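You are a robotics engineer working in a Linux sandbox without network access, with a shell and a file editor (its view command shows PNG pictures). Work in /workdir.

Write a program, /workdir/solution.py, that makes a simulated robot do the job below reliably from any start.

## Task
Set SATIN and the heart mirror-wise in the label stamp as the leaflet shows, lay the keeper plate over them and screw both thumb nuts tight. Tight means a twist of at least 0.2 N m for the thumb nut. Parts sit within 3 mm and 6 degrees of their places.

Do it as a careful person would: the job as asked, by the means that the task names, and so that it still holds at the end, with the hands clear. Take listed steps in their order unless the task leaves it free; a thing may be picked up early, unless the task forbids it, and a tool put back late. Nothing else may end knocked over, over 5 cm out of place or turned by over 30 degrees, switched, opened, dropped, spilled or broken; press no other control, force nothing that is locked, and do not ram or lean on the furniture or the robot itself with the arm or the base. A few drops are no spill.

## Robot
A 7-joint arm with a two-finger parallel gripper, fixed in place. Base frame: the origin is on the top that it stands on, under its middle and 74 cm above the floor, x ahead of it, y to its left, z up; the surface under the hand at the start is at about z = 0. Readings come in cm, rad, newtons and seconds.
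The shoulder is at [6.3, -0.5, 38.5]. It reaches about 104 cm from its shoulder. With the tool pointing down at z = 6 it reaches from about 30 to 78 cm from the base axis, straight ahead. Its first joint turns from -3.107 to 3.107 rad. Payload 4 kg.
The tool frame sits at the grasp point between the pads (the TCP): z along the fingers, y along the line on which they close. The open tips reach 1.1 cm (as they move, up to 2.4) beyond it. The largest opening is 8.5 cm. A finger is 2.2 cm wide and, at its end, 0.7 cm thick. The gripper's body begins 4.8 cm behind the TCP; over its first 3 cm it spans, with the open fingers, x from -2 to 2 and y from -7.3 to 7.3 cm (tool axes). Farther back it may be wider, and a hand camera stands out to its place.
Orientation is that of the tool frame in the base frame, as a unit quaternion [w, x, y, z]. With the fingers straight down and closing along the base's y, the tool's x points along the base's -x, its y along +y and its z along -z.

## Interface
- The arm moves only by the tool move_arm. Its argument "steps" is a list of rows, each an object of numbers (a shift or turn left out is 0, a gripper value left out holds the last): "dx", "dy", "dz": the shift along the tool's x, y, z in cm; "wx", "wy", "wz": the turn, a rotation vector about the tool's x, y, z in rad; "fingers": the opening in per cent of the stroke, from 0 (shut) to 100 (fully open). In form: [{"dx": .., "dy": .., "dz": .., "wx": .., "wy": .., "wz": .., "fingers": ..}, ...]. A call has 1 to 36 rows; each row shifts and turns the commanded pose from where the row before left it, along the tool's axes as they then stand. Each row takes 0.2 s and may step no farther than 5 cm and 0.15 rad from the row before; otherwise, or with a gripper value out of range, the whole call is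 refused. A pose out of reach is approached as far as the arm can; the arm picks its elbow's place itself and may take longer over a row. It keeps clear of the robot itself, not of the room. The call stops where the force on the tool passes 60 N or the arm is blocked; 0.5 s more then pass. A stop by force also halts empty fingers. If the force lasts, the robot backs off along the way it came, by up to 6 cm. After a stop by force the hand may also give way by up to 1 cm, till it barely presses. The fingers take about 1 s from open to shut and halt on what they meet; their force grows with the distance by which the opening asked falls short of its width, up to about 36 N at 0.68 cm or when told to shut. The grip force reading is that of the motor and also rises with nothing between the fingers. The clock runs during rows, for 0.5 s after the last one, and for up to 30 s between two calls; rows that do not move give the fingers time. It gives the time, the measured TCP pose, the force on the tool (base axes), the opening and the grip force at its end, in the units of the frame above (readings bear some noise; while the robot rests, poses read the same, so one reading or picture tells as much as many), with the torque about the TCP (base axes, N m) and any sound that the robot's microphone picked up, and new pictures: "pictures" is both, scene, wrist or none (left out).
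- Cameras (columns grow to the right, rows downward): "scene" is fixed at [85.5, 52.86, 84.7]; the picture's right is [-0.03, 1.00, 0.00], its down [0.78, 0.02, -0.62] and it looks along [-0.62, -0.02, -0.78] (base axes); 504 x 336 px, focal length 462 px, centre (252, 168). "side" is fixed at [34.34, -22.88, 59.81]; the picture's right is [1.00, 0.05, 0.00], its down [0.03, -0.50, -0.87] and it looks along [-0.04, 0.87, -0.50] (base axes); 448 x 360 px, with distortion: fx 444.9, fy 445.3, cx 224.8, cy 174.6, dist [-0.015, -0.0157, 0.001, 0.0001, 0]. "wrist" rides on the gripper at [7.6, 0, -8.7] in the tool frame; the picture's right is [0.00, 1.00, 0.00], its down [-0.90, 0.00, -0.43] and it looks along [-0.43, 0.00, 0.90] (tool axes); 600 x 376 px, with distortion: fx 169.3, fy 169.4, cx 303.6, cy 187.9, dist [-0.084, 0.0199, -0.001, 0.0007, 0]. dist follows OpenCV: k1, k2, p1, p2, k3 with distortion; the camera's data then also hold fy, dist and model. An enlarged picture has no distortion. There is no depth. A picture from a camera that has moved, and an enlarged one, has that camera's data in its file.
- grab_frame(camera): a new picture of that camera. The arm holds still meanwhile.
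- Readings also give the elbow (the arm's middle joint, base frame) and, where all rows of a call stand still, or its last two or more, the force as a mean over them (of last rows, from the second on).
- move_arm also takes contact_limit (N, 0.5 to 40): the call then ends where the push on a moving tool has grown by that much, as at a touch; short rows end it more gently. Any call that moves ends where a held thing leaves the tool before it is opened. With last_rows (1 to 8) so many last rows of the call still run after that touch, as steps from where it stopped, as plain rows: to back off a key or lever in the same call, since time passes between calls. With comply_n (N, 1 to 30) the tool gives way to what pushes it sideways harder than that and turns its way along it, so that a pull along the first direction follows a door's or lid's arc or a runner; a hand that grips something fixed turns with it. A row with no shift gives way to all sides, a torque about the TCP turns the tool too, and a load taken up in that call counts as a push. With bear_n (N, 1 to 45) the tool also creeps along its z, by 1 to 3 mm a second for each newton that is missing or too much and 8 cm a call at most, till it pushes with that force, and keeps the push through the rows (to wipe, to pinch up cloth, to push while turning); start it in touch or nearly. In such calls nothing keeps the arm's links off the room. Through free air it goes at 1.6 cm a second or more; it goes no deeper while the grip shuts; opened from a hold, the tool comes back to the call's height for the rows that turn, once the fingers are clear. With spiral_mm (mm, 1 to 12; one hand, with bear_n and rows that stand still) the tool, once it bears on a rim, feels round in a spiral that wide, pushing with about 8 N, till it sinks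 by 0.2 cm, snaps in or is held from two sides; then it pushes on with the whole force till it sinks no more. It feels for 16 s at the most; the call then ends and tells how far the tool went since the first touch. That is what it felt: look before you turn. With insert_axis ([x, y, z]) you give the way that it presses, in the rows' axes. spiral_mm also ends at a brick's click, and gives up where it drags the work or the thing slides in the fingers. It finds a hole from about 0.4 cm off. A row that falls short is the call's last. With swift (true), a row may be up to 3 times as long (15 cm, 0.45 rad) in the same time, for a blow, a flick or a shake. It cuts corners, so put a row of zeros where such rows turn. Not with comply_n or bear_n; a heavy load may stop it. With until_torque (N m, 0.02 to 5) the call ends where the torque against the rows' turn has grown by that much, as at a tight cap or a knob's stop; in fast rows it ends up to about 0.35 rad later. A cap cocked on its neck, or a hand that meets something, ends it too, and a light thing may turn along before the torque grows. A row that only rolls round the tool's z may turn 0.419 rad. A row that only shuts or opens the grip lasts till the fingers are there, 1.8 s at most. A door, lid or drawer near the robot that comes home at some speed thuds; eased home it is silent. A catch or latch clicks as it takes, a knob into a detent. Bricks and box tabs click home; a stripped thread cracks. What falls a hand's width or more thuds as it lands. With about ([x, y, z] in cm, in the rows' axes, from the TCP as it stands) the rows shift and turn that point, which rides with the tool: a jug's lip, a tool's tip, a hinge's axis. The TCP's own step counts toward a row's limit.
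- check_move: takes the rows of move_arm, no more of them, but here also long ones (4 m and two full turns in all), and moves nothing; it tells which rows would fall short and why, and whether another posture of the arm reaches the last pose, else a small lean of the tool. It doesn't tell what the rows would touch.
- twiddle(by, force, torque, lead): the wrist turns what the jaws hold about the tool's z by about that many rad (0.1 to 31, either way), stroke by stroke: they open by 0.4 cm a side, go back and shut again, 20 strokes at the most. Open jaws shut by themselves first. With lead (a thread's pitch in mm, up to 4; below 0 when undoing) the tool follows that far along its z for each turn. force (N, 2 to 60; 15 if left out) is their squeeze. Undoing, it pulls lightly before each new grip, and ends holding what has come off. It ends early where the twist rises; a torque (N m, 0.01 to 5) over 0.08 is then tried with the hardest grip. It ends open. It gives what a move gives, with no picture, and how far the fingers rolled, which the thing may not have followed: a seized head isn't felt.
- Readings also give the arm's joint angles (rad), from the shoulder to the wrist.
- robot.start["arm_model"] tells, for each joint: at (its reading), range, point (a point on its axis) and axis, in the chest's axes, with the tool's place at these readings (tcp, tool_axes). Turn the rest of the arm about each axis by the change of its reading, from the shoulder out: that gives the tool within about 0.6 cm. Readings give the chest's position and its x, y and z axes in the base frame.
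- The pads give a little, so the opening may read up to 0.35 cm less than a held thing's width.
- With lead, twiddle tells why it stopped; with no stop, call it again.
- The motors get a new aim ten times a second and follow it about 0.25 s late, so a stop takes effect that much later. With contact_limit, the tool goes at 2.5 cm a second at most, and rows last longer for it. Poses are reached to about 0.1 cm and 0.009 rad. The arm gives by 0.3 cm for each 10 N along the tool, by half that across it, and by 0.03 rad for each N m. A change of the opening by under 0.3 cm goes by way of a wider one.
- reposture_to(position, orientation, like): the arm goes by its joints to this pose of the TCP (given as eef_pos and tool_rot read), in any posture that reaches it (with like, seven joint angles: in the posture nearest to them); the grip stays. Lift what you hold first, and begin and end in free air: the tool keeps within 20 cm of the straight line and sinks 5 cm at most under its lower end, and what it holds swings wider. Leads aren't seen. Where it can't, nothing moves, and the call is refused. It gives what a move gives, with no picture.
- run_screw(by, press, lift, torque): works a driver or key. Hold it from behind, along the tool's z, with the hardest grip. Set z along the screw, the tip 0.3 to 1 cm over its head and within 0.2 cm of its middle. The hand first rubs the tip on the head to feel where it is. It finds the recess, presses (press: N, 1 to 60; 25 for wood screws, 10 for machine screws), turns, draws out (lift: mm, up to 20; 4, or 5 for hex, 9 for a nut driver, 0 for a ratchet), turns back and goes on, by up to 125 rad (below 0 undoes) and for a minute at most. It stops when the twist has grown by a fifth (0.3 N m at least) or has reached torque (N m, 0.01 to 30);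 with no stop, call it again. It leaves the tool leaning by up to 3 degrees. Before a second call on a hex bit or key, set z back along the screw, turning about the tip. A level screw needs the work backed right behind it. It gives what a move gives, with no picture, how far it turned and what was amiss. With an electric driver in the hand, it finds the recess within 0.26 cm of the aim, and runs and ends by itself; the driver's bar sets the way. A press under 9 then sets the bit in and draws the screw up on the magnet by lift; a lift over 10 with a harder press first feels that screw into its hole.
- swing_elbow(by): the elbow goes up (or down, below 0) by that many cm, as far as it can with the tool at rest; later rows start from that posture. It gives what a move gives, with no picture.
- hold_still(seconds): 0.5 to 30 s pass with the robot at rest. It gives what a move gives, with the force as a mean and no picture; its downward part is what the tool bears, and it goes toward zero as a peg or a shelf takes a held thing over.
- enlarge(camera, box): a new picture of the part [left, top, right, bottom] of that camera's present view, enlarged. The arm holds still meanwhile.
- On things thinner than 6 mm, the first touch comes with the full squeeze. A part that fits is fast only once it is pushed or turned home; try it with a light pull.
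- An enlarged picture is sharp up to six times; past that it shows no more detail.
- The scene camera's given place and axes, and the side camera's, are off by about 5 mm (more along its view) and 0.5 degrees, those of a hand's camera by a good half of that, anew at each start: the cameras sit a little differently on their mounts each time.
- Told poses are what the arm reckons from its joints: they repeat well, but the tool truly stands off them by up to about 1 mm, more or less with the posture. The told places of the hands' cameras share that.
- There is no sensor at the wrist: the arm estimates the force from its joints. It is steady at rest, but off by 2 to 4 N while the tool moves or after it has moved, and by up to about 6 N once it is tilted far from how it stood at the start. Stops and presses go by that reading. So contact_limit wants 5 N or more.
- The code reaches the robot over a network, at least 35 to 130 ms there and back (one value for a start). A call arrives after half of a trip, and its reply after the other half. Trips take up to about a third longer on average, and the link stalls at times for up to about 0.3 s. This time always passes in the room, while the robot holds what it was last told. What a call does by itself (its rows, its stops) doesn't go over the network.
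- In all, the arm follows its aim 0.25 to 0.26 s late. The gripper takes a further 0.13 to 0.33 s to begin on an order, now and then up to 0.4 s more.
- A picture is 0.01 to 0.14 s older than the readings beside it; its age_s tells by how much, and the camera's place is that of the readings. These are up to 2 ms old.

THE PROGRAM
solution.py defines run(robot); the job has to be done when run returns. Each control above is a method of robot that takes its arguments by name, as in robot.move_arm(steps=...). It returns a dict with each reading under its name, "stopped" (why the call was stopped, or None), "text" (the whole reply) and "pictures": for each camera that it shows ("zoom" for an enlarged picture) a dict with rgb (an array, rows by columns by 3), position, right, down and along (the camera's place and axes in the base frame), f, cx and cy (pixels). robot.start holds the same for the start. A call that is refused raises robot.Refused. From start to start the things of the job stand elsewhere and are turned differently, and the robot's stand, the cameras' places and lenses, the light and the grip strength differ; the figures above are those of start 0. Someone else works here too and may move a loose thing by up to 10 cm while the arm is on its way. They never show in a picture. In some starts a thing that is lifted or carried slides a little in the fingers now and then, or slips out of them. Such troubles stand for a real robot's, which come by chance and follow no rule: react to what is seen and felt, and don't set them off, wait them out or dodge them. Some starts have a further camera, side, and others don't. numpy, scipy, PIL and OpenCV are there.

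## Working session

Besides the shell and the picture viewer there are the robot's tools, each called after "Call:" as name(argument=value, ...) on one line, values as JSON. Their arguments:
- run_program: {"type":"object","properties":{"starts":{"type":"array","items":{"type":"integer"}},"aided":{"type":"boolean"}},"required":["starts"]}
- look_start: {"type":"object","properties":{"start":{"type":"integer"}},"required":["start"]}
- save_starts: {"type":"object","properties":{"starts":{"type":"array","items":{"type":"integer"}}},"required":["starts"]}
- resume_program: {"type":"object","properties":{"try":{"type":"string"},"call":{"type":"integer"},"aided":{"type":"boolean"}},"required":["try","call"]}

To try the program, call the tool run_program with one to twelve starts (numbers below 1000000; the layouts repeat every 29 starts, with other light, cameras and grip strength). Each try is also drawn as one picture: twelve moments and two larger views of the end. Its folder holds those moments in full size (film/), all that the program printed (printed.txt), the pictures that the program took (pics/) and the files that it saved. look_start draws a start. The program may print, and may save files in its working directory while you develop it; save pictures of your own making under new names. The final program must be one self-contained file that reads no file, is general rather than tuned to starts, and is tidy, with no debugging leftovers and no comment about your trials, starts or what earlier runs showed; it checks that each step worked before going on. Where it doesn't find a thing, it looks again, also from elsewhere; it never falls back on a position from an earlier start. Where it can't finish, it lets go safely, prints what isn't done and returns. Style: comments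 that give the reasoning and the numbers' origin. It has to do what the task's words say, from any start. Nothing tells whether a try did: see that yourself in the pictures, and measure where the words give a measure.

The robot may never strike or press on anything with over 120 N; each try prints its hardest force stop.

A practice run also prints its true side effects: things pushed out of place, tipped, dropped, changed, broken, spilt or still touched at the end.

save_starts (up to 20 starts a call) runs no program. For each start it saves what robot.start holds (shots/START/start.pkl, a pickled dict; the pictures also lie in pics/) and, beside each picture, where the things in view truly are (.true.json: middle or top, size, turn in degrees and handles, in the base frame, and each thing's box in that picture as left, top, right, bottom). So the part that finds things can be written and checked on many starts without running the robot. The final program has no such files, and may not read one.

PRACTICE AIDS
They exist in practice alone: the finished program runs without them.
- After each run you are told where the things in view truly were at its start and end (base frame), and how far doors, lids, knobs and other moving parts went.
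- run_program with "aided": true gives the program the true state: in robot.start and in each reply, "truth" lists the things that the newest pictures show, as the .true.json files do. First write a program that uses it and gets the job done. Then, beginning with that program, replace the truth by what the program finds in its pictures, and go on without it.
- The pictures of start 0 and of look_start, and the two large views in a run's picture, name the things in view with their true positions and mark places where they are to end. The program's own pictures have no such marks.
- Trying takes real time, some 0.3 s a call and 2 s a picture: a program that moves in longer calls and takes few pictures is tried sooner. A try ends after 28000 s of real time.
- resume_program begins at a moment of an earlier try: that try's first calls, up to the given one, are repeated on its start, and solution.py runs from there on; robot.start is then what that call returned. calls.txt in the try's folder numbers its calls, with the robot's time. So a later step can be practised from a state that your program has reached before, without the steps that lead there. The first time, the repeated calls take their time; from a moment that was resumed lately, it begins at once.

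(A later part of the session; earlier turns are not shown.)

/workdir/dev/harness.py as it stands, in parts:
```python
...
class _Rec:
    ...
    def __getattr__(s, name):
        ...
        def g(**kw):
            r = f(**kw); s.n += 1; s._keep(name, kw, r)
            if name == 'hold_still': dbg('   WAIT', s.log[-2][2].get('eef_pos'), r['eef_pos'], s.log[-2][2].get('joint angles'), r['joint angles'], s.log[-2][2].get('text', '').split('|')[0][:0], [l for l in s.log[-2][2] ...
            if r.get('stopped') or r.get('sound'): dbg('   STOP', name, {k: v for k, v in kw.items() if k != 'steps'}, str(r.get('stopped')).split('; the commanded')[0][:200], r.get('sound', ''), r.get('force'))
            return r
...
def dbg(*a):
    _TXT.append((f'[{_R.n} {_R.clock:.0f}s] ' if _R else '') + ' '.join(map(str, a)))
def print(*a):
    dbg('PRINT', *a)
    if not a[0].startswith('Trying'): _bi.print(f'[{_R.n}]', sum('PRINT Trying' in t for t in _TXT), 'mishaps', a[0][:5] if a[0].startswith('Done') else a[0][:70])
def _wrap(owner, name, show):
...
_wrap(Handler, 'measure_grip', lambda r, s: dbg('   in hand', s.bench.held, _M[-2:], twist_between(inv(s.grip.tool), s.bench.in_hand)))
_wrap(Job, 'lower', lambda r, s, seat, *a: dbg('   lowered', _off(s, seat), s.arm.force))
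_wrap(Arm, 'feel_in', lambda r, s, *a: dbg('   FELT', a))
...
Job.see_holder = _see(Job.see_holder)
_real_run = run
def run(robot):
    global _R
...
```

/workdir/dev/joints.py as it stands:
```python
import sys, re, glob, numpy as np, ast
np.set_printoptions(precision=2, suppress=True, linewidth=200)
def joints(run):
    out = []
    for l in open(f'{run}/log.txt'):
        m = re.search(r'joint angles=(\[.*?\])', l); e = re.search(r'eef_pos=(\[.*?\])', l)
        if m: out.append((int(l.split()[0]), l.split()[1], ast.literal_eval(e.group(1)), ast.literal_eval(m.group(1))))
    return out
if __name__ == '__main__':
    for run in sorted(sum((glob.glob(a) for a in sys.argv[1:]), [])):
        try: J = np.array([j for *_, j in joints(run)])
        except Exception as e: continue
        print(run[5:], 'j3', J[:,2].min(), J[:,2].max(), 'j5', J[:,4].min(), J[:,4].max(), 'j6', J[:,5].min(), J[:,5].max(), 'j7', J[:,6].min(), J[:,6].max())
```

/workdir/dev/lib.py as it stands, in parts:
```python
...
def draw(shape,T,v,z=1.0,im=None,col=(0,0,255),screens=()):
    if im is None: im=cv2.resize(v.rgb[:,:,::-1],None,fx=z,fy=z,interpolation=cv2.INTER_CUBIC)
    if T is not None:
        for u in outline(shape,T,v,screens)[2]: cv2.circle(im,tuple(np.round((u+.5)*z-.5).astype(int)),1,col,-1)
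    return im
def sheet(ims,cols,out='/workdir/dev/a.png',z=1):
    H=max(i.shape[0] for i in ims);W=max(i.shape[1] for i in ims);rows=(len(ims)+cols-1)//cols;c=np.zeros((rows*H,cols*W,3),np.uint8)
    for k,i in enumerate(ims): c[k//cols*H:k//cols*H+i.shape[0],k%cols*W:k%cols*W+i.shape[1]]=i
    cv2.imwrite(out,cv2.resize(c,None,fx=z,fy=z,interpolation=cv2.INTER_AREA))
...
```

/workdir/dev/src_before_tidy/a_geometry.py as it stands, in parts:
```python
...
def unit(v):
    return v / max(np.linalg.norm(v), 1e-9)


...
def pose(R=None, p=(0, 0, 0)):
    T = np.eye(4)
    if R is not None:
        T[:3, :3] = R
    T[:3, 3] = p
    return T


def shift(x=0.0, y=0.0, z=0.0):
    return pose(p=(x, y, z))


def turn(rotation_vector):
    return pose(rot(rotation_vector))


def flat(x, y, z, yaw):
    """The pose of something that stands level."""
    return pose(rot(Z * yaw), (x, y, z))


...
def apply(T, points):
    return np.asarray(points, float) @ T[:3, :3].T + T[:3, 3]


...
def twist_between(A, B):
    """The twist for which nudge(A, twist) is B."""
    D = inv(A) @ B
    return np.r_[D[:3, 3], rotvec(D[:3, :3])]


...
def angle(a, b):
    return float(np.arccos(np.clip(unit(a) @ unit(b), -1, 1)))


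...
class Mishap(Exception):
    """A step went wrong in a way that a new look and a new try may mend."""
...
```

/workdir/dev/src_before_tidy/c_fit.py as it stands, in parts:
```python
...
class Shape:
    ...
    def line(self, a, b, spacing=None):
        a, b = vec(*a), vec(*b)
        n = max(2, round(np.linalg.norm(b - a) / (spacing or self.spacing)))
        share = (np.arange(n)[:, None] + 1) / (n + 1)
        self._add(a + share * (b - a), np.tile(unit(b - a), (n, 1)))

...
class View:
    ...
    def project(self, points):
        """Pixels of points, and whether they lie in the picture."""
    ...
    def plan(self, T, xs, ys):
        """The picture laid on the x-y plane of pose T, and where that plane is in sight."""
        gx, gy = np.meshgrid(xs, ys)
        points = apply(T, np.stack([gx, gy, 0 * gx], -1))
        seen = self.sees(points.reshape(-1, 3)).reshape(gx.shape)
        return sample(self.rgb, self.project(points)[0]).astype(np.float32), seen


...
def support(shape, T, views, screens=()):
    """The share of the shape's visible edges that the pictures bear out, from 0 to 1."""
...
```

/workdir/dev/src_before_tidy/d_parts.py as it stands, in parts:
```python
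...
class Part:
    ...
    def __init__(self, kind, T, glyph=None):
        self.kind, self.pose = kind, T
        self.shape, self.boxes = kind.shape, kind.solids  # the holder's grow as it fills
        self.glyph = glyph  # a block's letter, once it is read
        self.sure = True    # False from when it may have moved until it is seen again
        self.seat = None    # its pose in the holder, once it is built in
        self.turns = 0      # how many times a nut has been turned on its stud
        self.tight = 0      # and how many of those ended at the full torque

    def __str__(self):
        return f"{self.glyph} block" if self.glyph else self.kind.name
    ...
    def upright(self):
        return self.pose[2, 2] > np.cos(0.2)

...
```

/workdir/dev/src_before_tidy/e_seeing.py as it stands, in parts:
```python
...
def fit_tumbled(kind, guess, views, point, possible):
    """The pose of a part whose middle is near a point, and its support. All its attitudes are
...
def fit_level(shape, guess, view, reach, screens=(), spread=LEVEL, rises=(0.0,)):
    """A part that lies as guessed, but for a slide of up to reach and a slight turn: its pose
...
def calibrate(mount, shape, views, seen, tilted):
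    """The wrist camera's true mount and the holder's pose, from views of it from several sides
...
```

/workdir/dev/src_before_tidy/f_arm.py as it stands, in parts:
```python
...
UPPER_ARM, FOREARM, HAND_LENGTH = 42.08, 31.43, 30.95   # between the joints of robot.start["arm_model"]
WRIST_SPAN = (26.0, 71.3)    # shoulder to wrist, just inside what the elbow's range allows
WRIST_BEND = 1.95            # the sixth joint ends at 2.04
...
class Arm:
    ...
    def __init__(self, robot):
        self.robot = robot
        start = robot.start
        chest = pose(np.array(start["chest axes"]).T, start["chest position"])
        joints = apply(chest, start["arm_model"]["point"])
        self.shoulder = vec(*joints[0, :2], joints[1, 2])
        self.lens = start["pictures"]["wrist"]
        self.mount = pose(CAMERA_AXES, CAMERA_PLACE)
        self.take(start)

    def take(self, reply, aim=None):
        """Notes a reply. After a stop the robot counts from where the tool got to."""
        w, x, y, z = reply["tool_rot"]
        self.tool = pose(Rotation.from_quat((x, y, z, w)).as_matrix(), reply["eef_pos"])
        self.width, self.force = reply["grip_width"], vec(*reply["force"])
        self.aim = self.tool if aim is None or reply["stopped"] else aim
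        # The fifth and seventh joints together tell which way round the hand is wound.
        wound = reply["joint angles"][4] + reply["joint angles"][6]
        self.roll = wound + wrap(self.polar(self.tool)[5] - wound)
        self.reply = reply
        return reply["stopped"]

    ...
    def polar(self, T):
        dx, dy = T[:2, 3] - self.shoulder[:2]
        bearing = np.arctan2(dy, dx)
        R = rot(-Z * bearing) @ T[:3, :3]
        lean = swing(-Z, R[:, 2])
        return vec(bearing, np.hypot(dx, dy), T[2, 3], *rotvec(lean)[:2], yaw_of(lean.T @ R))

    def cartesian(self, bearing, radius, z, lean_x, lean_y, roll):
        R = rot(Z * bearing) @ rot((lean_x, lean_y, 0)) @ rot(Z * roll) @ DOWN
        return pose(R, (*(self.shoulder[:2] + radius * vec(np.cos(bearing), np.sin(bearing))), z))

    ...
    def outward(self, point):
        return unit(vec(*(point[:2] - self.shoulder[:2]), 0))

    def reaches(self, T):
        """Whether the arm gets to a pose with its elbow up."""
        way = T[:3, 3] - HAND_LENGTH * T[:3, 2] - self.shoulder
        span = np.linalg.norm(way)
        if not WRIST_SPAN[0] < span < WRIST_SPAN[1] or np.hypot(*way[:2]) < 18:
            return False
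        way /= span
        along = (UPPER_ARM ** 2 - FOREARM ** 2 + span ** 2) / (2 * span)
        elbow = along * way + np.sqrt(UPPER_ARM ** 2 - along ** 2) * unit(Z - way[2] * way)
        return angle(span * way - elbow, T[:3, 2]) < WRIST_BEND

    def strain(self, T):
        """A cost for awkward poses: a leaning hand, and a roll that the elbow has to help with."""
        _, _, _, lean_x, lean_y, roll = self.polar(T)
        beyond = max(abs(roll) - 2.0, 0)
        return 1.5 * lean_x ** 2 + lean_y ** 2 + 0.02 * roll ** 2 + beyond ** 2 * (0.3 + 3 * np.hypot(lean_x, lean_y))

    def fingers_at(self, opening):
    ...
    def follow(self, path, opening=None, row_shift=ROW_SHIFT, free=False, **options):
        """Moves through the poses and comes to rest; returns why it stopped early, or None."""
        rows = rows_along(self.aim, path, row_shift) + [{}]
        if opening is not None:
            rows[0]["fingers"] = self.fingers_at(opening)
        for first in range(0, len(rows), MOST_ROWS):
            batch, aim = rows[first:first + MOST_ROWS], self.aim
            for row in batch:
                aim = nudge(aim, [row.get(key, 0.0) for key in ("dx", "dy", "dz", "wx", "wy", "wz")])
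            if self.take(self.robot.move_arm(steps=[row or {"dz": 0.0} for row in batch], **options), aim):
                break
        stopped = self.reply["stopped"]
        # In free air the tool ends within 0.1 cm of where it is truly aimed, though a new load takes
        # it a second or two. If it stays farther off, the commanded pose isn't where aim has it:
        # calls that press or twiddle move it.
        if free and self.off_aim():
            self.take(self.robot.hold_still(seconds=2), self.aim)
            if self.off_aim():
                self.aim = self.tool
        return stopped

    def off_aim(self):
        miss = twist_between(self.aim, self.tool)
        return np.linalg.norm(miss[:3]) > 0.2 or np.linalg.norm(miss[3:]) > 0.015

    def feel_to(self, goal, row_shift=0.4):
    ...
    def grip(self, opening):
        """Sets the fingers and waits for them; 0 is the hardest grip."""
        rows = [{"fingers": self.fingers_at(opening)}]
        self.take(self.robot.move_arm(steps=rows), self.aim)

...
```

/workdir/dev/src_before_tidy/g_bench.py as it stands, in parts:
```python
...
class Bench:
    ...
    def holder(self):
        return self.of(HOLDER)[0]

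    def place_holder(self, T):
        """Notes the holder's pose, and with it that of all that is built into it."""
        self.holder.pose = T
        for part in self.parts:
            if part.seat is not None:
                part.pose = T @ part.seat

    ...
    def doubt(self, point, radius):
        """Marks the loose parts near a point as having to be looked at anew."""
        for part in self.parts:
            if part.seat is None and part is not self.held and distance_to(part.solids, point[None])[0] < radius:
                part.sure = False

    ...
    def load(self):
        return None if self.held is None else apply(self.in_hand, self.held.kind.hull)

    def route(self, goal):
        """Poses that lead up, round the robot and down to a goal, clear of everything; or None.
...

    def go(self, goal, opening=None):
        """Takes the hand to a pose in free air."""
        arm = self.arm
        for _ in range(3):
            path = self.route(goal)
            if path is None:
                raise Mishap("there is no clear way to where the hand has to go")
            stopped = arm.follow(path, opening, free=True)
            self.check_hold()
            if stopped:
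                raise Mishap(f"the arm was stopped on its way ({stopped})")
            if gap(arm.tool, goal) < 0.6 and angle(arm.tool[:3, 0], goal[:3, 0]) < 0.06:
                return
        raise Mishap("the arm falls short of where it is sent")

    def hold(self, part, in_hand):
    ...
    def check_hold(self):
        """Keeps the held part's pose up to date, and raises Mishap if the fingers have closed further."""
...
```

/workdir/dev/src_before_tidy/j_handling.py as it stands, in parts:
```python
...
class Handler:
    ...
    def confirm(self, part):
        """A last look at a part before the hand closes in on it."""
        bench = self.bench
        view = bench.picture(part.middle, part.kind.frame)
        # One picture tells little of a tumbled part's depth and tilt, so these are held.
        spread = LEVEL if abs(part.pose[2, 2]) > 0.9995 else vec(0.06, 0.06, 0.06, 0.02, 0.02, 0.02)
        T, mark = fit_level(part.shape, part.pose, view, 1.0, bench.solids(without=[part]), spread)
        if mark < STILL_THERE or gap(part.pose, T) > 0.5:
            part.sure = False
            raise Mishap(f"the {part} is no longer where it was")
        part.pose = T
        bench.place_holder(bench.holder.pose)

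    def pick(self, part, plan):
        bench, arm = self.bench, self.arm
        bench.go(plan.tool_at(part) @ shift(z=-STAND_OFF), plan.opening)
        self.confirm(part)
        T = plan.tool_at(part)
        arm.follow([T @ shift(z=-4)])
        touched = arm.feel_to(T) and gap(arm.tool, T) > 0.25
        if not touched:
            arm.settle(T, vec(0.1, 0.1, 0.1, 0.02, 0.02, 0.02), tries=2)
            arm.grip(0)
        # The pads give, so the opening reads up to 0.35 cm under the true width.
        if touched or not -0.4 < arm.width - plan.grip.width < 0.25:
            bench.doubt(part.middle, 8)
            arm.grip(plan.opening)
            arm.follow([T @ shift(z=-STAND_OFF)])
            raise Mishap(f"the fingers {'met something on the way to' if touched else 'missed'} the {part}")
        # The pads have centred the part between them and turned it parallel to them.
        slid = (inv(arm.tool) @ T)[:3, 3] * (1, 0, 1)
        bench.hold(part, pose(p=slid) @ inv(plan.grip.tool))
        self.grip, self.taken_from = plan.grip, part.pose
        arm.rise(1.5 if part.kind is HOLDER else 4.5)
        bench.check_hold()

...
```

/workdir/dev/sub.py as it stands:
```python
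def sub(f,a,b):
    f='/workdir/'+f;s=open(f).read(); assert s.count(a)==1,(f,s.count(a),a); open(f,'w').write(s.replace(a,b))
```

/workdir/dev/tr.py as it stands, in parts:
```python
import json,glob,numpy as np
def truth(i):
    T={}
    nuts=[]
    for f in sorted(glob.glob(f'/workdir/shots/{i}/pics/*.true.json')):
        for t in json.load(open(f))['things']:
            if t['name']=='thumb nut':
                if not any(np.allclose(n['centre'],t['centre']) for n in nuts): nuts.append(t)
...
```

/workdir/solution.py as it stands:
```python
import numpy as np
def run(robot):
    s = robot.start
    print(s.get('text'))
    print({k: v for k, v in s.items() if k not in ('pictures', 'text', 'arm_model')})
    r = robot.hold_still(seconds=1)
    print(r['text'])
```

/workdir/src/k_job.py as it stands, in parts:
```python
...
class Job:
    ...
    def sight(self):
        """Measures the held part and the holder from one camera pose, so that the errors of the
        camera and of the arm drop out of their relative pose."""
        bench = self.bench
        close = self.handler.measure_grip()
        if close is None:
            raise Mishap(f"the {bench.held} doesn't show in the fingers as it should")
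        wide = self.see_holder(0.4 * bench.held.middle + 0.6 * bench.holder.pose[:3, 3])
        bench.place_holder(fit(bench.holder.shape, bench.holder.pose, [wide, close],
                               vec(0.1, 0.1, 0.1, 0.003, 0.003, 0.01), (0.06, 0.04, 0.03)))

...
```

```bash
cd /workdir && python3 dev/joints.py 'runs/016*'; python3 - <<'EOF'
import sys; sys.path.insert(0,'/workdir/dev')
from joints import *
for n,name,e,j in joints('/workdir/runs/016_start25')[:45]: print(n, name, e, np.array(j))
EOF
```

```text
016_start10 j3 -0.241 1.14 j5 -1.454 0.187 j6 -0.609 1.494 j7 -2.126 2.649
016_start11 j3 -0.733 0.403 j5 -0.405 0.782 j6 -0.283 1.56 j7 -2.482 2.417
016_start14 j3 -0.827 0.929 j5 -1.223 0.757 j6 0.173 1.398 j7 -2.939 2.487
016_start18 j3 -1.058 0.738 j5 -0.761 1.977 j6 -0.131 1.456 j7 -2.485 1.946
016_start20 j3 -0.787 0.897 j5 -0.726 1.117 j6 -0.442 1.349 j7 -2.601 1.997
016_start21 j3 -0.36 0.983 j5 -0.974 0.407 j6 0.155 1.361 j7 -2.801 2.548
016_start24 j3 -0.805 0.874 j5 -0.934 0.747 j6 0.061 1.522 j7 -2.691 2.642
016_start25 j3 -1.229 0.609 j5 -0.606 2.63 j6 0.133 1.876 j7 -3.056 2.484
016_start28 j3 -1.148 0.841 j5 -0.895 1.67 j6 -0.492 1.527 j7 -2.775 2.457
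016_start5 j3 -1.038 0.915 j5 -1.276 0.941 j6 -1.22 1.525 j7 -2.927 2.492
016_start8 j3 -0.749 1.019 j5 -1.169 0.232 j6 -0.539 1.548 j7 -2.749 2.588
016_start9 j3 -0.48 1.061 j5 -1.157 0.445 j6 0.265 1.415 j7 -3.028 2.389
0 start [52.78, 4.32, 30.28] [-0.52  0.72 -1.08  1.56  0.66  1.26  2.48]
1 move_arm [37.45, 32.6, 26.55] [ 0.23  0.68 -0.93  1.68  0.61  1.1   1.62]
3 move_arm [35.55, 10.81, 26.51] [-0.41  0.37 -0.96  2.11  0.4   0.86  1.6 ]
5 move_arm [62.1, 10.34, 26.48] [-0.17  0.85 -0.74  1.22  0.56  1.27  1.75]
7 move_arm [63.41, 29.98, 26.54] [ 0.24  1.04 -0.76  0.81  0.64  1.47  1.82]
9 move_arm [81.92, 31.37, 24.13] [ 0.28  1.14 -0.39  0.62  0.41  0.97  0.08]
11 move_arm [78.33, 13.2, 25.56] [ 0.09  1.13 -0.41  0.51  0.38  1.39  0.12]
13 move_arm [52.95, 11.29, 13.87] [ 0.38  0.75  0.22  1.73 -0.24  0.68 -2.47]
15 move_arm [58.28, 11.02, 13.78] [-0.09  0.91 -0.53  1.5   0.55  0.88 -0.19]
17 move_arm [55.39, 12.44, 13.82] [-0.24  1.   -0.89  1.6   0.9   0.99  1.06]
19 move_arm [76.48, 23.79, 16.31] [ 0.16  1.28 -0.73  0.58  0.73  1.28  0.66]
21 move_arm [71.96, 21.12, 14.44] [ 0.19  1.23 -0.44  0.65  0.43  1.32 -1.24]
23 move_arm [67.68, 32.43, 14.48] [ 0.31  1.29 -0.76  0.61  0.74  1.4   0.86]
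25 move_arm [58.02, 31.67, 13.02] [ 0.21  1.13 -0.79  1.17  0.79  1.14  0.64]
27 move_arm [34.48, 19.68, 13.01] [ 0.07  0.75 -0.76  2.17  0.98  0.61  0.24]
29 move_arm [25.01, 28.04, 13.01] [ 0.37  0.8  -0.88  2.19  1.08  0.68  0.35]
31 move_arm [26.3, 32.88, 11.09] [ 1.08  0.65  0.06  2.21 -0.09  0.13 -2.28]
33 move_arm [15.05, 37.83, 11.19] [ 0.76  0.84 -0.8   2.18  1.37  0.55  0.84]
34 move_arm [14.44, 37.96, 11.19] [ 0.76  0.86 -0.83  2.19  1.39  0.58  1.07]
36 move_arm [44.57, 23.36, 13.01] [ 0.05  0.9  -0.8   1.81  0.87  0.82  1.4 ]
38 move_arm [55.02, -0.79, 13.0] [-0.44  0.92 -0.71  1.67  0.76  0.85  1.52]
40 move_arm [27.03, 24.36, 13.02] [ 0.3   0.74 -0.78  2.24  1.03  0.58  1.01]
42 move_arm [18.47, 18.21, 11.15] [ 0.92  0.61 -0.    2.45 -0.13  0.23 -1.11]
44 move_arm [14.71, 31.98, 11.19] [ 0.96  0.66 -0.41  2.37  1.58  0.22  0.84]
46 move_arm [70.27, -1.21, 13.06] [-0.23  1.13 -0.55  1.    0.54  1.14  1.82]
48 move_arm [56.09, -4.7, 13.11] [-0.41  0.87 -0.53  1.63  0.57  0.8   1.67]
50 move_arm [53.7, -4.27, 13.09] [-0.41  0.84 -0.52  1.72  0.58  0.75  1.65]
52 move_arm [57.78, 23.0, 12.37] [ 0.1   1.01 -0.61  1.37  0.63  0.96  1.68]
53 hold_still [57.77, 23.01, 12.36] [ 0.1   1.01 -0.61  1.37  0.63  0.96  1.68]
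55 move_arm [67.19, 34.61, 12.39] [ 0.41  1.29 -0.45  0.57  0.45  1.34  1.16]
57 move_arm [89.93, 19.41, 23.18] [ 0.13  1.16 -0.32  0.67  0.35  0.74  0.31]
59 move_arm [66.45, 19.69, 26.58] [ 0.18  0.93 -0.34  0.89  0.28  1.36  0.31]
61 move_arm [64.89, 1.4, 26.59] [-0.13  0.8  -0.31  1.15  0.24  1.23  0.3 ]
62 hold_still [64.92, 1.43, 26.54] [-0.13  0.8  -0.31  1.14  0.24  1.23  0.3 ]
64 move_arm [37.15, 1.37, 26.52] [-0.29  0.24 -0.39  2.13  0.13  0.79  0.35]
66 move_arm [39.81, 18.99, 26.49] [ 0.12  0.41 -0.52  1.9   0.26  0.89  0.22]
68 move_arm [20.59, 18.66, 26.51] [ 0.03  0.13 -0.94  2.32  0.15  0.75  0.86]
70 move_arm [27.08, 45.95, 26.45] [ 0.7   0.72 -0.77  1.5   0.54  1.14  0.69]
72 move_arm [79.3, 40.23, 20.61] [ 0.41  1.23 -0.4   0.54  0.42  0.97  0.1 ]
73 hold_still [79.27, 40.26, 20.61] [ 0.41  1.22 -0.4   0.54  0.42  0.97  0.1 ]
75 move_arm [18.23, 25.67, 13.12] [ 0.89  0.56 -0.31  2.38  0.65  0.28 -0.4 ]
77 move_arm [26.4, 32.88, 11.24] [ 1.16  0.65  0.17  2.21 -0.49  0.15 -1.9 ]
79 move_arm [15.26, 37.82, 11.29] [ 0.84  0.78 -0.66  2.18  1.28  0.45  0.91]
80 move_arm [14.52, 37.96, 11.3] [ 0.83  0.8  -0.71  2.19  1.32  0.47  1.13]
82 move_arm [34.76, 38.34, 13.06] [ 0.46  0.92 -0.77  1.72  0.82  0.86  1.46]
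```

```bash
cd /workdir && cat > dev/x_posture.py <<'EOF'

def run(robot):
    import pickle
    s0 = pickle.load(open(sorted(__import__('glob').glob('/workdir/shots/*/start.pkl'))[0], 'rb')) if False else None
    st = robot.start
    arm = Arm.__new__(Arm); arm.robot = robot; arm.shoulder = vec(6.0, 0, 38.5); arm.take(st)
    def show(tag): print(tag, arm.reply['clock'], np.round(arm.polar(arm.tool), 2), arm.reply['joint angles'], arm.reply['elbow'], [l for l in arm.reply['text'].split('\n') if 'short' in l or 'postur' in l])
    show('at')
    p = arm.polar(arm.tool)
    arm.follow([arm.cartesian(p[0], p[1], 25, 0, 0, p[5]), arm.cartesian(0.6, 42, 40, 0, 0, p[5])], free=True)
    show('up')
    for lean in (0, -0.5, -0.9, -1.2):
        T = arm.cartesian(0.6, 42, 40, 0, lean, 0)
        x, y, z, w = Rotation.from_matrix(T[:3, :3]).as_quat()
        try:
            r = robot.reposture_to(position=[float(v) for v in T[:3, 3]], orientation=[float(v) for v in (w, x, y, z)], like=[0.6, 0.0, 0.0, 1.7, 0.0, 1.0, 0.0])
        except robot.Refused as e:
            print(lean, 'refused', e); continue
        arm.take(r); show(f'reposture {lean}'); print(r['text'][-400:])
        break
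EOF
cat src/*.py dev/x_posture.py > solution.py
```

```text
(no output)
```

Call:
resume_program(try="017_start1011", call=50)

```text
start 1011: the program ran to its end; ended at 173 s after 3 calls; force stops 0; side effects: none; picture: runs/019_start1011/film.png
truly, at the start (base frame, cm): type holder middle [56.3, 10.0, 3.8], turned -65.0 degrees; letter s block middle [19.2, 33.1, 1.6], turned 73.0 degrees; letter a block middle [57.7, 39.0, 2.7], turned -95.0 degrees; letter t block middle [27.5, 38.5, 2.7], turned -82.0 degrees; letter i block middle [33.1, 27.0, 2.7], turned 106.0 degrees; letter n block middle [38.4, 26.5, 2.7], turned -100.0 degrees; heart block middle [19.5, 25.8, 1.2], turned 9.0 degrees; keeper plate middle [78.0, 30.2, 2.7], turned 0.0 degrees; thumb nut middle [51.6, 27.1, 2.0], turned 108.0 degrees; thumb nut middle [65.2, 41.8, 2.0], turned -10.0 degrees; stamp kit board middle [58.0, 37.3, 1.2], turned 0.0 degrees; red scrunchie middle [13.5, 26.0, 1.4], its own corners [[11.9, 23.8, 1.4], [15.5, 24.0, 1.3], [15.3, 28.4, 1.3], [11.9, 28.3, 1.4]], 72% lying open
truly, at the end (base frame, cm): type holder middle [56.3, 10.0, 3.8], turned -65.0 degrees; letter s block middle [19.2, 33.1, 1.6], turned 73.0 degrees; letter a block middle [57.7, 39.0, 2.7], turned -95.0 degrees; letter t block middle [27.5, 38.5, 2.7], turned -82.0 degrees; letter i block middle [33.1, 27.0, 2.7], turned 106.0 degrees; letter n block middle [38.4, 26.5, 2.7], turned -100.0 degrees; heart block middle [19.5, 25.8, 1.2], turned 9.0 degrees; keeper plate middle [78.0, 30.2, 2.7], turned 0.0 degrees; thumb nut middle [51.6, 27.1, 2.0], turned 108.0 degrees; thumb nut middle [65.2, 41.8, 2.0], turned -10.0 degrees
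at 156.5 [ 2.700e-01  5.519e+01  1.051e+01  2.000e-02 -0.000e+00 -7.900e-01] [0.887, 1.527, 1.646, 1.491, 1.593, -1.658, -3.061] [33.51, 31.8, 39.71] ['out of reach, approached as far as the arm can: row 20 (row 20: joint 7 at its end (1 is at the shoulder); short by 0.8 cm and 0.087 rad)']
up 160.1 [ 2.700e-01  5.511e+01  1.435e+01  1.000e-02 -1.000e-02 -7.900e-01] [0.895, 1.461, 1.674, 1.487, 1.658, -1.686, -3.058] [33.2, 31.89, 42.41] []
reposture 0 173.0 [ 0.6  42.   40.03  0.   -0.    0.  ] [0.581, 0.278, -0.017, 1.55, 0.002, 1.311, 0.005] [15.91, 5.89, 78.98] []
clock: 173.0
eef_pos: [40.69, 23.68, 40.03]
tool_rot: [-0.001, 0.955, 0.296, 0.001]
force: [1.3, 1.6, -2.1]
torque: [-0.1, -0.04, -0.04]
grip_width: 8.53
grasp_force: 0.1
joint angles: [0.581, 0.278, -0.017, 1.55, 0.002, 1.311, 0.005]
elbow: [15.91, 5.89, 78.98]
chest position: [-0.01, -0.01, 38.49]
chest axes: [[1.0, 0.0, 0.0], [0.0, 1.0, 0.0], [0.0, 0.0, 1.0]]
```

```bash
cd /workdir && cat dev/lib.py | head -60; ls runs/017_start1008/pics/*.png | tail -22 | xargs -n1 basename | tr '\n' ' '; tail -32 runs/017_start1008/calls.txt | tr '\n' ';'; cat runs/017_start1008/pics/$(ls runs/017_start1008/pics | grep json | tail -1)
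```

```text
import pickle,sys,glob,time
sys.path.insert(0,'/workdir/dev')
for _f in sorted(glob.glob('/workdir/src/*.py')): exec(compile(open(_f).read(),_f,'exec'))
np.set_printoptions(precision=3,suppress=True,linewidth=200)
def told(s):
    R=np.array([s['right'],s['down'],s['along']]).T;U,_,V=np.linalg.svd(R);return pose(U@V,s['position'])
def draw(shape,T,v,z=1.0,im=None,col=(0,0,255),screens=()):
    if im is None: im=cv2.resize(v.rgb[:,:,::-1],None,fx=z,fy=z,interpolation=cv2.INTER_CUBIC)
    if T is not None:
        for u in outline(shape,T,v,screens)[2]: cv2.circle(im,tuple(np.round((u+.5)*z-.5).astype(int)),1,col,-1)
    return im
def sheet(ims,cols,out='/workdir/dev/a.png',z=1):
    H=max(i.shape[0] for i in ims);W=max(i.shape[1] for i in ims);rows=(len(ims)+cols-1)//cols;c=np.zeros((rows*H,cols*W,3),np.uint8)
    for k,i in enumerate(ims): c[k//cols*H:k//cols*H+i.shape[0],k%cols*W:k%cols*W+i.shape[1]]=i
    cv2.imwrite(out,cv2.resize(c,None,fx=z,fy=z,interpolation=cv2.INTER_AREA))
import re,json,os
from tr import truth
def load(run,mount=None,only=None,width=8.5):
    d=f'/workdir/runs/{run}';st=int(run.split('start')[1]);out=[]
    if mount is None:
        mount=pose(CAMERA_AXES,CAMERA_PLACE)
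        for f in ('dbg.txt','printed.txt'):
            m=os.path.exists(f'{d}/{f}') and re.search(r'calibrate \[(.*?)\]',open(f'{d}/{f}').read())
            if m: mount=nudge(mount,np.array(m.group(1).split(),float));break
    L=json.load(open(d+'/pics.txt')) if os.path.exists(d+'/pics.txt') else None
    c=told_camera(json.load(open(d+'/pics/000_wrist.json')))
    e0=eval(re.search(r'eef_pos=(\[.*?\])',open(d+'/log.txt').readline()).group(1)) if L else pickle.load(open(f'/workdir/shots/{st}/start.pkl','rb'))['eef_pos']
    off=c[:3,3]-c[:3,:3]@CAMERA_AXES.T@CAMERA_PLACE-e0
    files=[f for f in glob.glob(d+'/pics/*_zoom.png')+glob.glob(d+'/pics/*_wrist.png') if not os.path.basename(f).startswith('000')]
    files.sort(key=lambda f:int(os.path.basename(f).split('_')[0]))
    calls=[int(l.split()[0]) for l in open(d+'/calls.txt') if 'enlarge' in l or 'grab_frame' in l]
    for k,f in enumerate(files):
        if only is not None and calls[k] not in only: continue
        p=json.load(open(f[:-3]+'json'));p['rgb']=cv2.imread(f)[:,:,::-1]
        c=told_camera(p);R=c[:3,:3]@CAMERA_AXES.T;tool=pose(R,c[:3,3]-R@CAMERA_PLACE-off);w=width
        if L: w=L[k]['width'];tool[:3,3]=L[k]['eef']
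        v=View(p,tool@mount,moved_boxes(tool,hand_screens(w)));v.tool=tool;v.i=calls[k];v.load=[];v.file=f
        v.truth=L[k]['truth'] if L else None;out.append(v)
    return out
def crop(v,P,rad,size=150,im=None):
    u=v.project(np.array(P,float))[0];h=rad*v.scale(np.array(P,float));k=size/(2*h)
    return cv2.warpAffine(v.rgb[:,:,::-1] if im is None else im,np.array([[k,0,size/2-k*u[0]],[0,k,size/2-k*u[1]]]),(size,size),flags=cv2.INTER_CUBIC)
373_zoom.png 375_zoom.png 378_zoom.png 380_zoom.png 382_zoom.png 385_zoom.png 388_zoom.png 390_zoom.png 392_zoom.png 395_zoom.png 397_zoom.png 399_zoom.png 402_zoom.png 404_zoom.png 407_zoom.png 409_zoom.png 411_zoom.png 413_zoom.png 417_zoom.png 419_zoom.png 421_zoom.png 423_zoom.png 349 603.7 s enlarge;350 616.2 s move_arm;351 618.8 s hold_still;352 618.9 s enlarge;353 620.5 s move_arm;354 620.6 s enlarge;355 622.3 s move_arm;356 622.4 s enlarge;357 627.0 s move_arm;358 627.1 s enlarge;359 638.1 s move_arm;360 638.2 s enlarge;361 639.5 s move_arm;362 641.3 s move_arm;363 641.4 s enlarge;364 642.9 s move_arm;365 643.0 s enlarge;366 647.4 s move_arm;367 647.5 s enlarge;368 658.6 s move_arm;369 658.7 s enlarge;370 660.0 s move_arm;371 661.6 s move_arm;372 661.7 s enlarge;373 663.2 s move_arm;374 663.2 s enlarge;375 667.7 s move_arm;376 667.8 s enlarge;377 679.1 s move_arm;378 679.2 s enlarge;379 680.5 s move_arm;380 682.0 s move_arm;{"position": [70.29, 17.79, 21.27], "right": [-0.543, -0.8397, -0.0016], "down": [-0.8376, 0.5418, -0.0704], "along": [0.06, -0.0369, -0.9976], "f": 1004.2, "cx": 303.8, "cy": 241.7, "age_s": 0.015}
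```

```bash
cd /workdir && python3 - <<'EOF'
import cv2, glob, numpy as np
fs = sorted(glob.glob('/workdir/runs/017_start1008/pics/*_zoom.png'))[-12:]
ims = []
for f in fs:
    im = cv2.imread(f); im = cv2.resize(im, (400, 251), interpolation=cv2.INTER_AREA)
    cv2.putText(im, f[-12:-9], (4, 16), 0, 0.55, (0, 0, 255), 2); ims.append(im)
cv2.imwrite('/workdir/dev/a.png', np.vstack([np.hstack(ims[i:i+4]) for i in (0, 4, 8)]))
EOF
```

```text
(no output)
```

View /workdir/dev/a.png

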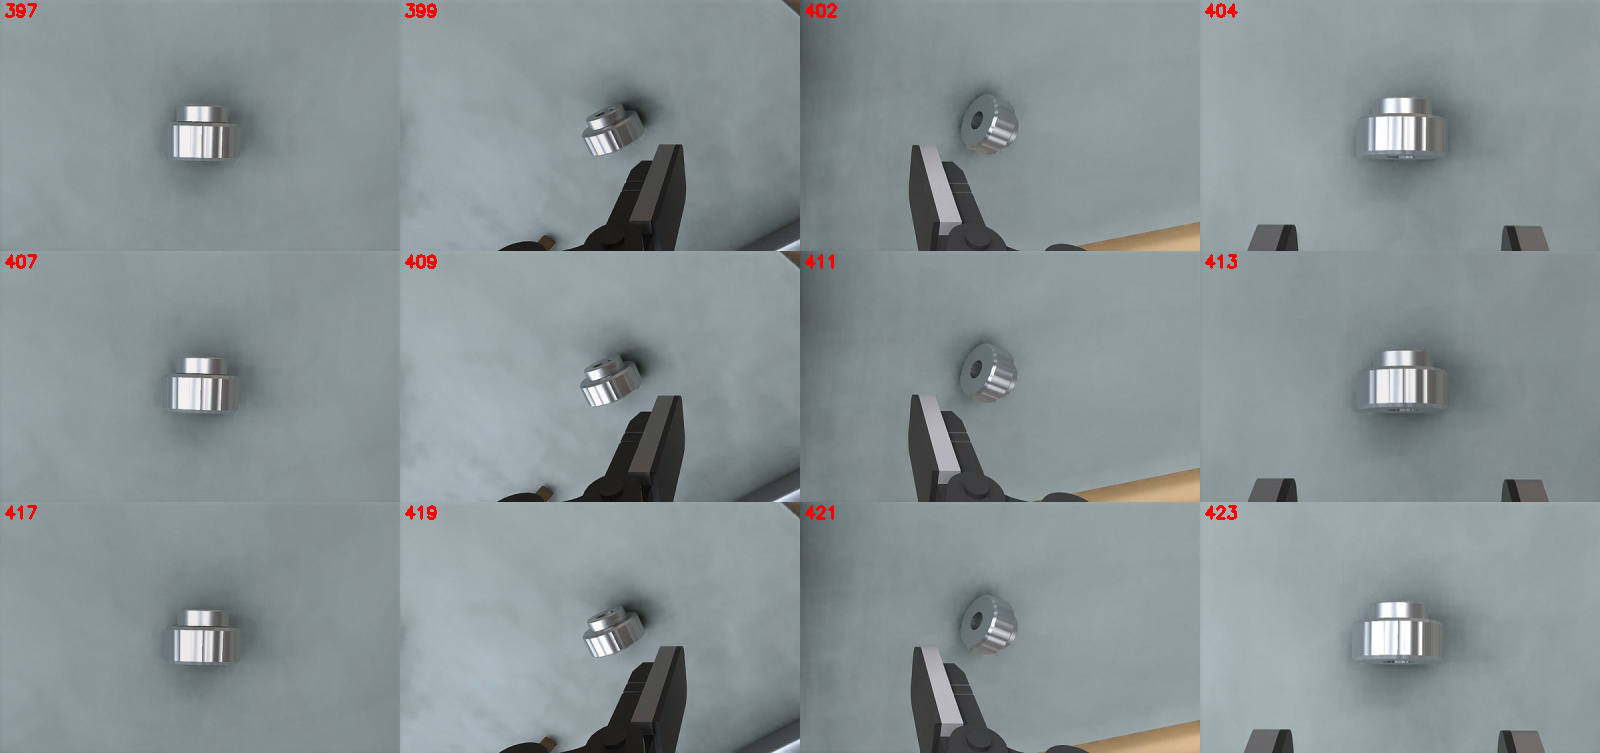

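Call:
save_starts(starts=[1008,1011])

```text
shots/1008: start.pkl, pics/000_scene.true.json, pics/000_wrist.true.json, pics/000_side.true.json
shots/1011: start.pkl, pics/000_scene.true.json, pics/000_wrist.true.json, pics/000_side.true.json
```

```bash
cd /workdir && cat > dev/t_sidenut.py <<'EOF'
import sys; sys.path.insert(0,'/workdir/dev')
from lib import *
run='017_start1008'
vs=load(run,only=[14,16,18])
guess=flat(60.6,23.3,BOARD_TOP+HOLDER.rest,np.radians(74))
seen=[]
for v in vs:
    T,m=fit_level(HOLDER.shape,guess,v,2.0,spread=TIPPED,rises=(-0.6,-0.2,0.2,0.6,1.0)); seen.append(fit(HOLDER.shape,T,[v],LOOSE,(0.1,0.06,0.05))); print(v.i,m)
mount,T=calibrate(pose(CAMERA_AXES,CAMERA_PLACE),HOLDER.shape,vs,seen,False)
print(twist_between(pose(CAMERA_AXES,CAMERA_PLACE),mount),T[:3,3])
pickle.dump(mount,open('/workdir/dev/mount1008.pkl','wb'))
vs=load(run,mount=mount,only=[372,374,376,378])
t=time.time()
T,m=fit_tumbled(NUT,None,vs[:3],vec(71.8,16.7,2.4),lambda T:True)
print(T,m,apply(T,NUT.middle),time.time()-t)
T=T @ turn(Z * np.arctan2(T[2, 1], T[2, 0]))
T2,m2=fit_level(NUT.shape,T,vs[3],1.0,(),vec(0.06, 0.06, 0.06, 0.02, 0.02, 0.02))
print(m2,gap(T,T2),twist_between(T,T2), support(NUT.shape,T,[vs[3]]), support(NUT.shape,fit(NUT.shape,T,[vs[3]],NEAR,(0.2,0.1,0.06)),[vs[3]]))
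ims=[]
for v in vs:
    im=draw(NUT.shape,T,v,z=2)
    if v is vs[3]: im=draw(NUT.shape,T2,v,z=2,im=im,col=(0,255,0))
    u=(v.project(apply(T,NUT.middle))[0]*2).astype(int); ims.append(im[max(u[1]-190,0):u[1]+190,u[0]-190:u[0]+190])
sheet(ims,4)
EOF
python3 dev/t_sidenut.py
```

```text
14 0.8605601726464146
16 0.8177015213832929
18 0.8576852318559859
[ 0.176  0.084 -0.363 -0.001 -0.002 -0.001] [60.633 23.218  2.798]
[[-0.041 -0.54  -0.841 72.572]
 [-0.051 -0.839  0.541 16.116]
 [-0.998  0.065  0.007  2.426]
 [ 0.     0.     0.     1.   ]] 0.6379869082266447 [71.9   16.549  2.431] 3.63140869140625
0.38815619243762073 0.2874382024405296 [-0.005 -0.286  0.028 -0.    -0.016  0.   ] 0.1598458391706398 0.28000893664951965
```

View /workdir/dev/a.png

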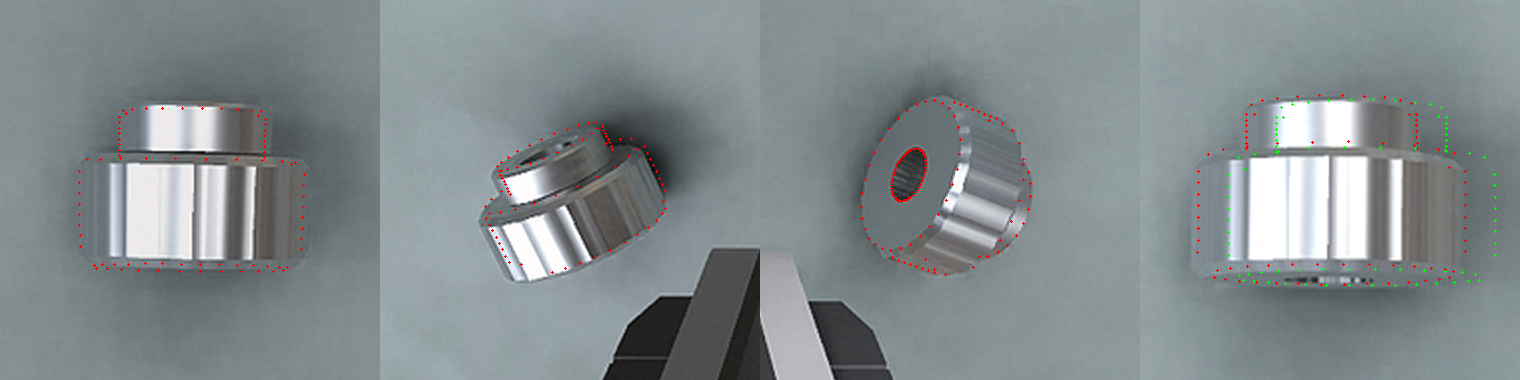

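```bash
cd /workdir && python3 - <<'EOF'
import sys
sys.path.insert(0, 'dev')
from sub import sub
p = 'src/f_arm.py'
sub(p, """        self.mount = pose(CAMERA_AXES, CAMERA_PLACE)
        self.take(start)
""", """        self.mount = pose(CAMERA_AXES, CAMERA_PLACE)
        self.failed = []   # poses that the hand didn't get to, or at which it got no hold
        self.take(start)
""")
sub(p, """        self.width, self.force = reply["grip_width"], vec(*reply["force"])
""", """        self.width, self.joints = reply["grip_width"], reply["joint angles"]
""")
sub(p, """        wound = reply["joint angles"][4] + reply["joint angles"][6]
""", """        wound = self.joints[4] + self.joints[6]
""")
sub(p, '''    def reaches(self, T):
        """Whether the arm gets to a pose with its elbow up."""
        way = T[:3, 3] - HAND_LENGTH * T[:3, 2] - self.shoulder
        span = np.linalg.norm(way)
        if not WRIST_SPAN[0] < span < WRIST_SPAN[1] or np.hypot(*way[:2]) < 18:
            return False
        way /= span
        along = (UPPER_ARM ** 2 - FOREARM ** 2 + span ** 2) / (2 * span)
        elbow = along * way + np.sqrt(UPPER_ARM ** 2 - along ** 2) * unit(Z - way[2] * way)
        return angle(span * way - elbow, T[:3, 2]) < WRIST_BEND

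    def strain(self, T):
        """A cost for awkward poses: a leaning hand, and a roll that the elbow has to help with."""
        _, _, _, lean_x, lean_y, roll = self.polar(T)
        beyond = max(abs(roll) - 2.0, 0)
        return 1.5 * lean_x ** 2 + lean_y ** 2 + 0.02 * roll ** 2 + beyond ** 2 * (0.3 + 3 * np.hypot(lean_x, lean_y))
''', '''    def forearm(self, T):
        """The forearm's direction at a pose, with the elbow up; None if the wrist doesn't get there."""
        way = T[:3, 3] - HAND_LENGTH * T[:3, 2] - self.shoulder
        span = np.linalg.norm(way)
        if not WRIST_SPAN[0] < span < WRIST_SPAN[1] or np.hypot(*way[:2]) < 18:
            return None
        way /= span
        along = (UPPER_ARM ** 2 - FOREARM ** 2 + span ** 2) / (2 * span)
        elbow = along * way + np.sqrt(UPPER_ARM ** 2 - along ** 2) * unit(Z - way[2] * way)
        return unit(span * way - elbow)

    def reaches(self, T):
        forearm = self.forearm(T)
        return forearm is not None and angle(forearm, T[:3, 2]) < WRIST_BEND

    @property
    def flipped(self):
        """Whether the wrist has turned over, as it may where the hand passes near the forearm's line.
        The sixth joint then bends backward for a hand that points down, and reaches no longer holds."""
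        forearm, across = self.forearm(self.tool), np.cross(Z, self.outward(self.tool[:3, 3]))
        return self.joints[5] < 0 and forearm is not None and np.cross(forearm, self.tool[:3, 2]) @ across > 0.5

    def strain(self, T):
        """A cost for awkward poses: a leaning hand, a roll that the elbow has to help with, and
        likeness to a pose that has failed, so that a new try is made in another way."""
        _, _, _, lean_x, lean_y, roll = self.polar(T)
        beyond = max(abs(roll) - 2.0, 0)
        failures = sum(gap(T, other) < 8 and np.abs(T - other)[:3, :3].max() < 0.25 for other in self.failed)
        return (1.5 * lean_x ** 2 + lean_y ** 2 + 0.02 * roll ** 2 + 0.7 * failures
                + beyond ** 2 * (0.3 + 3 * np.hypot(lean_x, lean_y)))
''')
sub(p, """**options), aim):
                break
        stopped""", """**options), aim):
                break
            if self.off_aim(6):  # a row fell short and ended the call, so the other rows no longer fit
                self.aim = self.tool
                break
        stopped""")
sub(p, """    def off_aim(self):
        miss = twist_between(self.aim, self.tool)
        return np.linalg.norm(miss[:3]) > 0.2 or np.linalg.norm(miss[3:]) > 0.015
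""", '''    def off_aim(self, times=1):
        miss = twist_between(self.aim, self.tool) / times
        return np.linalg.norm(miss[:3]) > 0.2 or np.linalg.norm(miss[3:]) > 0.015

    def reposture(self, T):
        """Goes by the joints to a pose with the hand down, and ends with the elbow up and the wrist upright."""
        bearing, *_, roll = self.polar(T)
        x, y, z, w = Rotation.from_matrix(T[:3, :3]).as_quat().tolist()
        like = [float(bearing), 0.3, 0.0, 1.5, 0.0, 1.3, float(roll)]
        return self.take(self.robot.reposture_to(position=T[:3, 3].tolist(), orientation=[w, x, y, z], like=like))
''')
p = 'src/g_bench.py'
sub(p, '''    def go(self, goal, opening=None):
        """Takes the hand to a pose in free air."""
        arm = self.arm
        for _ in range(3):
            path = self.route(goal)
            if path is None:
                raise Mishap("there is no clear way to where the hand has to go")
            stopped = arm.follow(path, opening, free=True)
            self.check_hold()
            if stopped:
                raise Mishap(f"the arm was stopped on its way ({stopped})")
            if gap(arm.tool, goal) < 0.6 and angle(arm.tool[:3, 0], goal[:3, 0]) < 0.06:
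                return
        raise Mishap("the arm falls short of where it is sent")
''', '''    def travel(self, goal, opening=None):
        """Follows the route to a pose, and tells whether the hand got there."""
        arm = self.arm
        path = self.route(goal)
        stopped = path is None or arm.follow(path, opening, free=True)
        self.check_hold()
        if stopped:
            arm.failed.append(goal)
            raise Mishap("there is no clear way to where the hand has to go")
        return gap(arm.tool, goal) < 0.6 and angle(arm.tool[:3, 0], goal[:3, 0]) < 0.06

    def unwind(self):
        """Brings the arm back to its ordinary posture. The hand may stray by 20 cm as it does,
        so this is done higher up than the leaflet and over the board's front, away from the wall."""
        arm = self.arm
        if abs(arm.joints[6]) > 2.8:  # near its end (3.05), the last joint leaves no slack for rising
            arm.follow([shift(z=8) @ arm.aim @ turn(Z * 0.4 * np.sign(arm.joints[6]))], free=True)
        bearing = 0.0 if self.board is None else arm.polar(self.board)[0]
        self.travel(arm.cartesian(bearing, 42, 40, 0, 0, np.clip(arm.roll - arm.joints[6], -3, 3)))
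        if arm.tool[2, 3] > 35:
            arm.reposture(arm.cartesian(bearing, 42, 40, 0, 0, 0))
            self.check_hold()

    def go(self, goal, opening=None):
        """Takes the hand to a pose in free air."""
        arm = self.arm
        for attempt in range(4):
            if arm.flipped or attempt == 2:
                self.unwind()
            if self.travel(goal, opening) and (attempt > 0 or not arm.flipped):
                return
        arm.failed.append(goal)
        raise Mishap("the arm falls short of where it is sent")
''')
p = 'src/j_handling.py'
sub(p, """        if mark < STILL_THERE or gap(part.pose, T) > 0.5:
            part.sure = False
            raise Mishap(f"the {part} is no longer where it was")
        part.pose = T
        bench.place_holder(bench.holder.pose)
""", """        if mark > STILL_THERE and gap(part.pose, T) < 0.5:
            part.pose = T
            bench.place_holder(bench.holder.pose)
        # Bright steel may mirror the board and lose its outline from one side. So if the search
        # has found the part again right where this look missed it before, the search is believed.
        elif part.missed_at is None or gap(part.missed_at, part.pose) > 0.5:
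            part.sure, part.missed_at = False, part.pose
            raise Mishap(f"the {part} doesn't show where it was")
""")
sub(p, """            bench.doubt(part.middle, 8)
            arm.grip(plan.opening)
""", """            bench.doubt(part.middle, 8)
            arm.failed.append(T)
            arm.grip(plan.opening)
""")
sub(p, """        self.grip, self.taken_from = plan.grip, part.pose
""", """        self.grip, self.taken_from, part.missed_at = plan.grip, part.pose, None
""")
p = 'src/d_parts.py'
sub(p, """        self.glyph = glyph  # a block's letter, once it is read
        self.sure = True    # False from when it may have moved until it is seen again
        self.seat = None    # its pose in the holder, once it is built in
        self.turns = 0      # how many times a nut has been turned on its stud
        self.tight = 0      # and how many of those ended at the full torque
""", """        self.glyph = glyph     # a block's letter, once it is read
        self.sure = True       # False from when it may have moved until it is seen again
        self.missed_at = None  # the pose at which the last look before a grip didn't show it
        self.seat = None       # its pose in the holder, once it is built in
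        self.turns = 0         # how many times a nut has been turned on its stud
        self.tight = 0         # and how many of those ended at the full torque
""")
p = 'src/k_job.py'
sub(p, """        if close is None:
            raise Mishap""", """        if close is None:
            self.arm.failed.append(self.arm.tool)
            raise Mishap""")
EOF
grep -n "\.force" src/*.py dev/harness.py | cut -c1-150; sed -i 's/s.arm.force/s.arm.reply["force"]/' dev/harness.py; python3 dev/unused.py
```

```text
dev/harness.py:67:_wrap(Job, 'lower', lambda r, s, seat, *a: dbg('   lowered', _off(s, seat), s.arm.force))
unused ['_', '__init__', '__str__', 'run']
undefined []
long []
```

```bash
cd /workdir && python3 - <<'EOF'
import sys
sys.path.insert(0, 'dev')
from sub import sub
sub('src/g_bench.py', '''        stopped = path is None or arm.follow(path, opening, free=True)
        self.check_hold()
        if stopped:
            arm.failed.append(goal)
            raise Mishap("there is no clear way to where the hand has to go")
''', '''        hindrance = "there is no clear way" if path is None else arm.follow(path, opening, free=True)
        self.check_hold()
        if hindrance:
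            arm.failed.append(goal)
            raise Mishap(f"the hand can't get to where it has to go ({hindrance})")
''')
sub('src/j_handling.py', """        if mark > STILL_THERE and gap(part.pose, T) < 0.5:
            part.pose = T
            bench.place_holder(bench.holder.pose)
        # Bright steel may mirror the board and lose its outline from one side. So if the search
        # has found the part again right where this look missed it before, the search is believed.
        elif part.missed_at is None or gap(part.missed_at, part.pose) > 0.5:
""", """        # Bright steel may mirror the board and lose its outline from one side. So if the search
        # has found the part again right where this look missed it before, the search is believed.
        found_again = part.missed_at is not None and gap(part.missed_at, part.pose) < 0.5
        if mark > STILL_THERE and gap(part.pose, T) < 0.5:
            part.pose = T
            bench.place_holder(bench.holder.pose)
        elif not found_again:
""")
sub('dev/harness.py', "_real_run = run\n", """_wrap(Bench, 'unwind', lambda r, s: dbg('   UNWOUND', s.arm.joints, s.arm.tool[:3, 3]))
_wrap(Bench, 'travel', lambda r, s, goal, *a: (not r or s.arm.flipped) and dbg('   SHORT' if not r else '   FLIPPED', s.arm.joints, s.arm.polar(goal), s.arm.polar(s.arm.tool), [l for l in s.arm.reply['text'].split('\\n') if 'short' in l]))
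_real_run = run
""")
sub('dev/harness.py', "            if r.get('stopped') or r.get('sound'):", """            for k_ in r:
                if k_ not in ('stopped','clock','eef_pos','tool_rot','force','torque','grip_width','grasp_force','joint angles','elbow','chest position','chest axes','text','pictures','truth','mean force','fingers rolled','strokes','sound'): dbg('   KEY', k_, str(r[k_])[:120])
            if r.get('stopped') or r.get('sound'):""")
EOF
cat > dev/x_fresh.py <<'EOF'

_plain_run = run
def _restart(robot):
    st = dict(robot.start)
    st['pictures'] = {c: robot.grab_frame(camera=c)['pictures'][c] for c in ('scene', 'wrist')}
    st['arm_model'] = {'point': [[6.0, 0.0, -12.83], [6.27, -0.46, 0.0]]}
    robot.start = st
def run(robot):
    _restart(robot)
    _plain_run(robot)
EOF
dev/build.sh dev/x_fresh.py
```

```text
2517 solution.py
```

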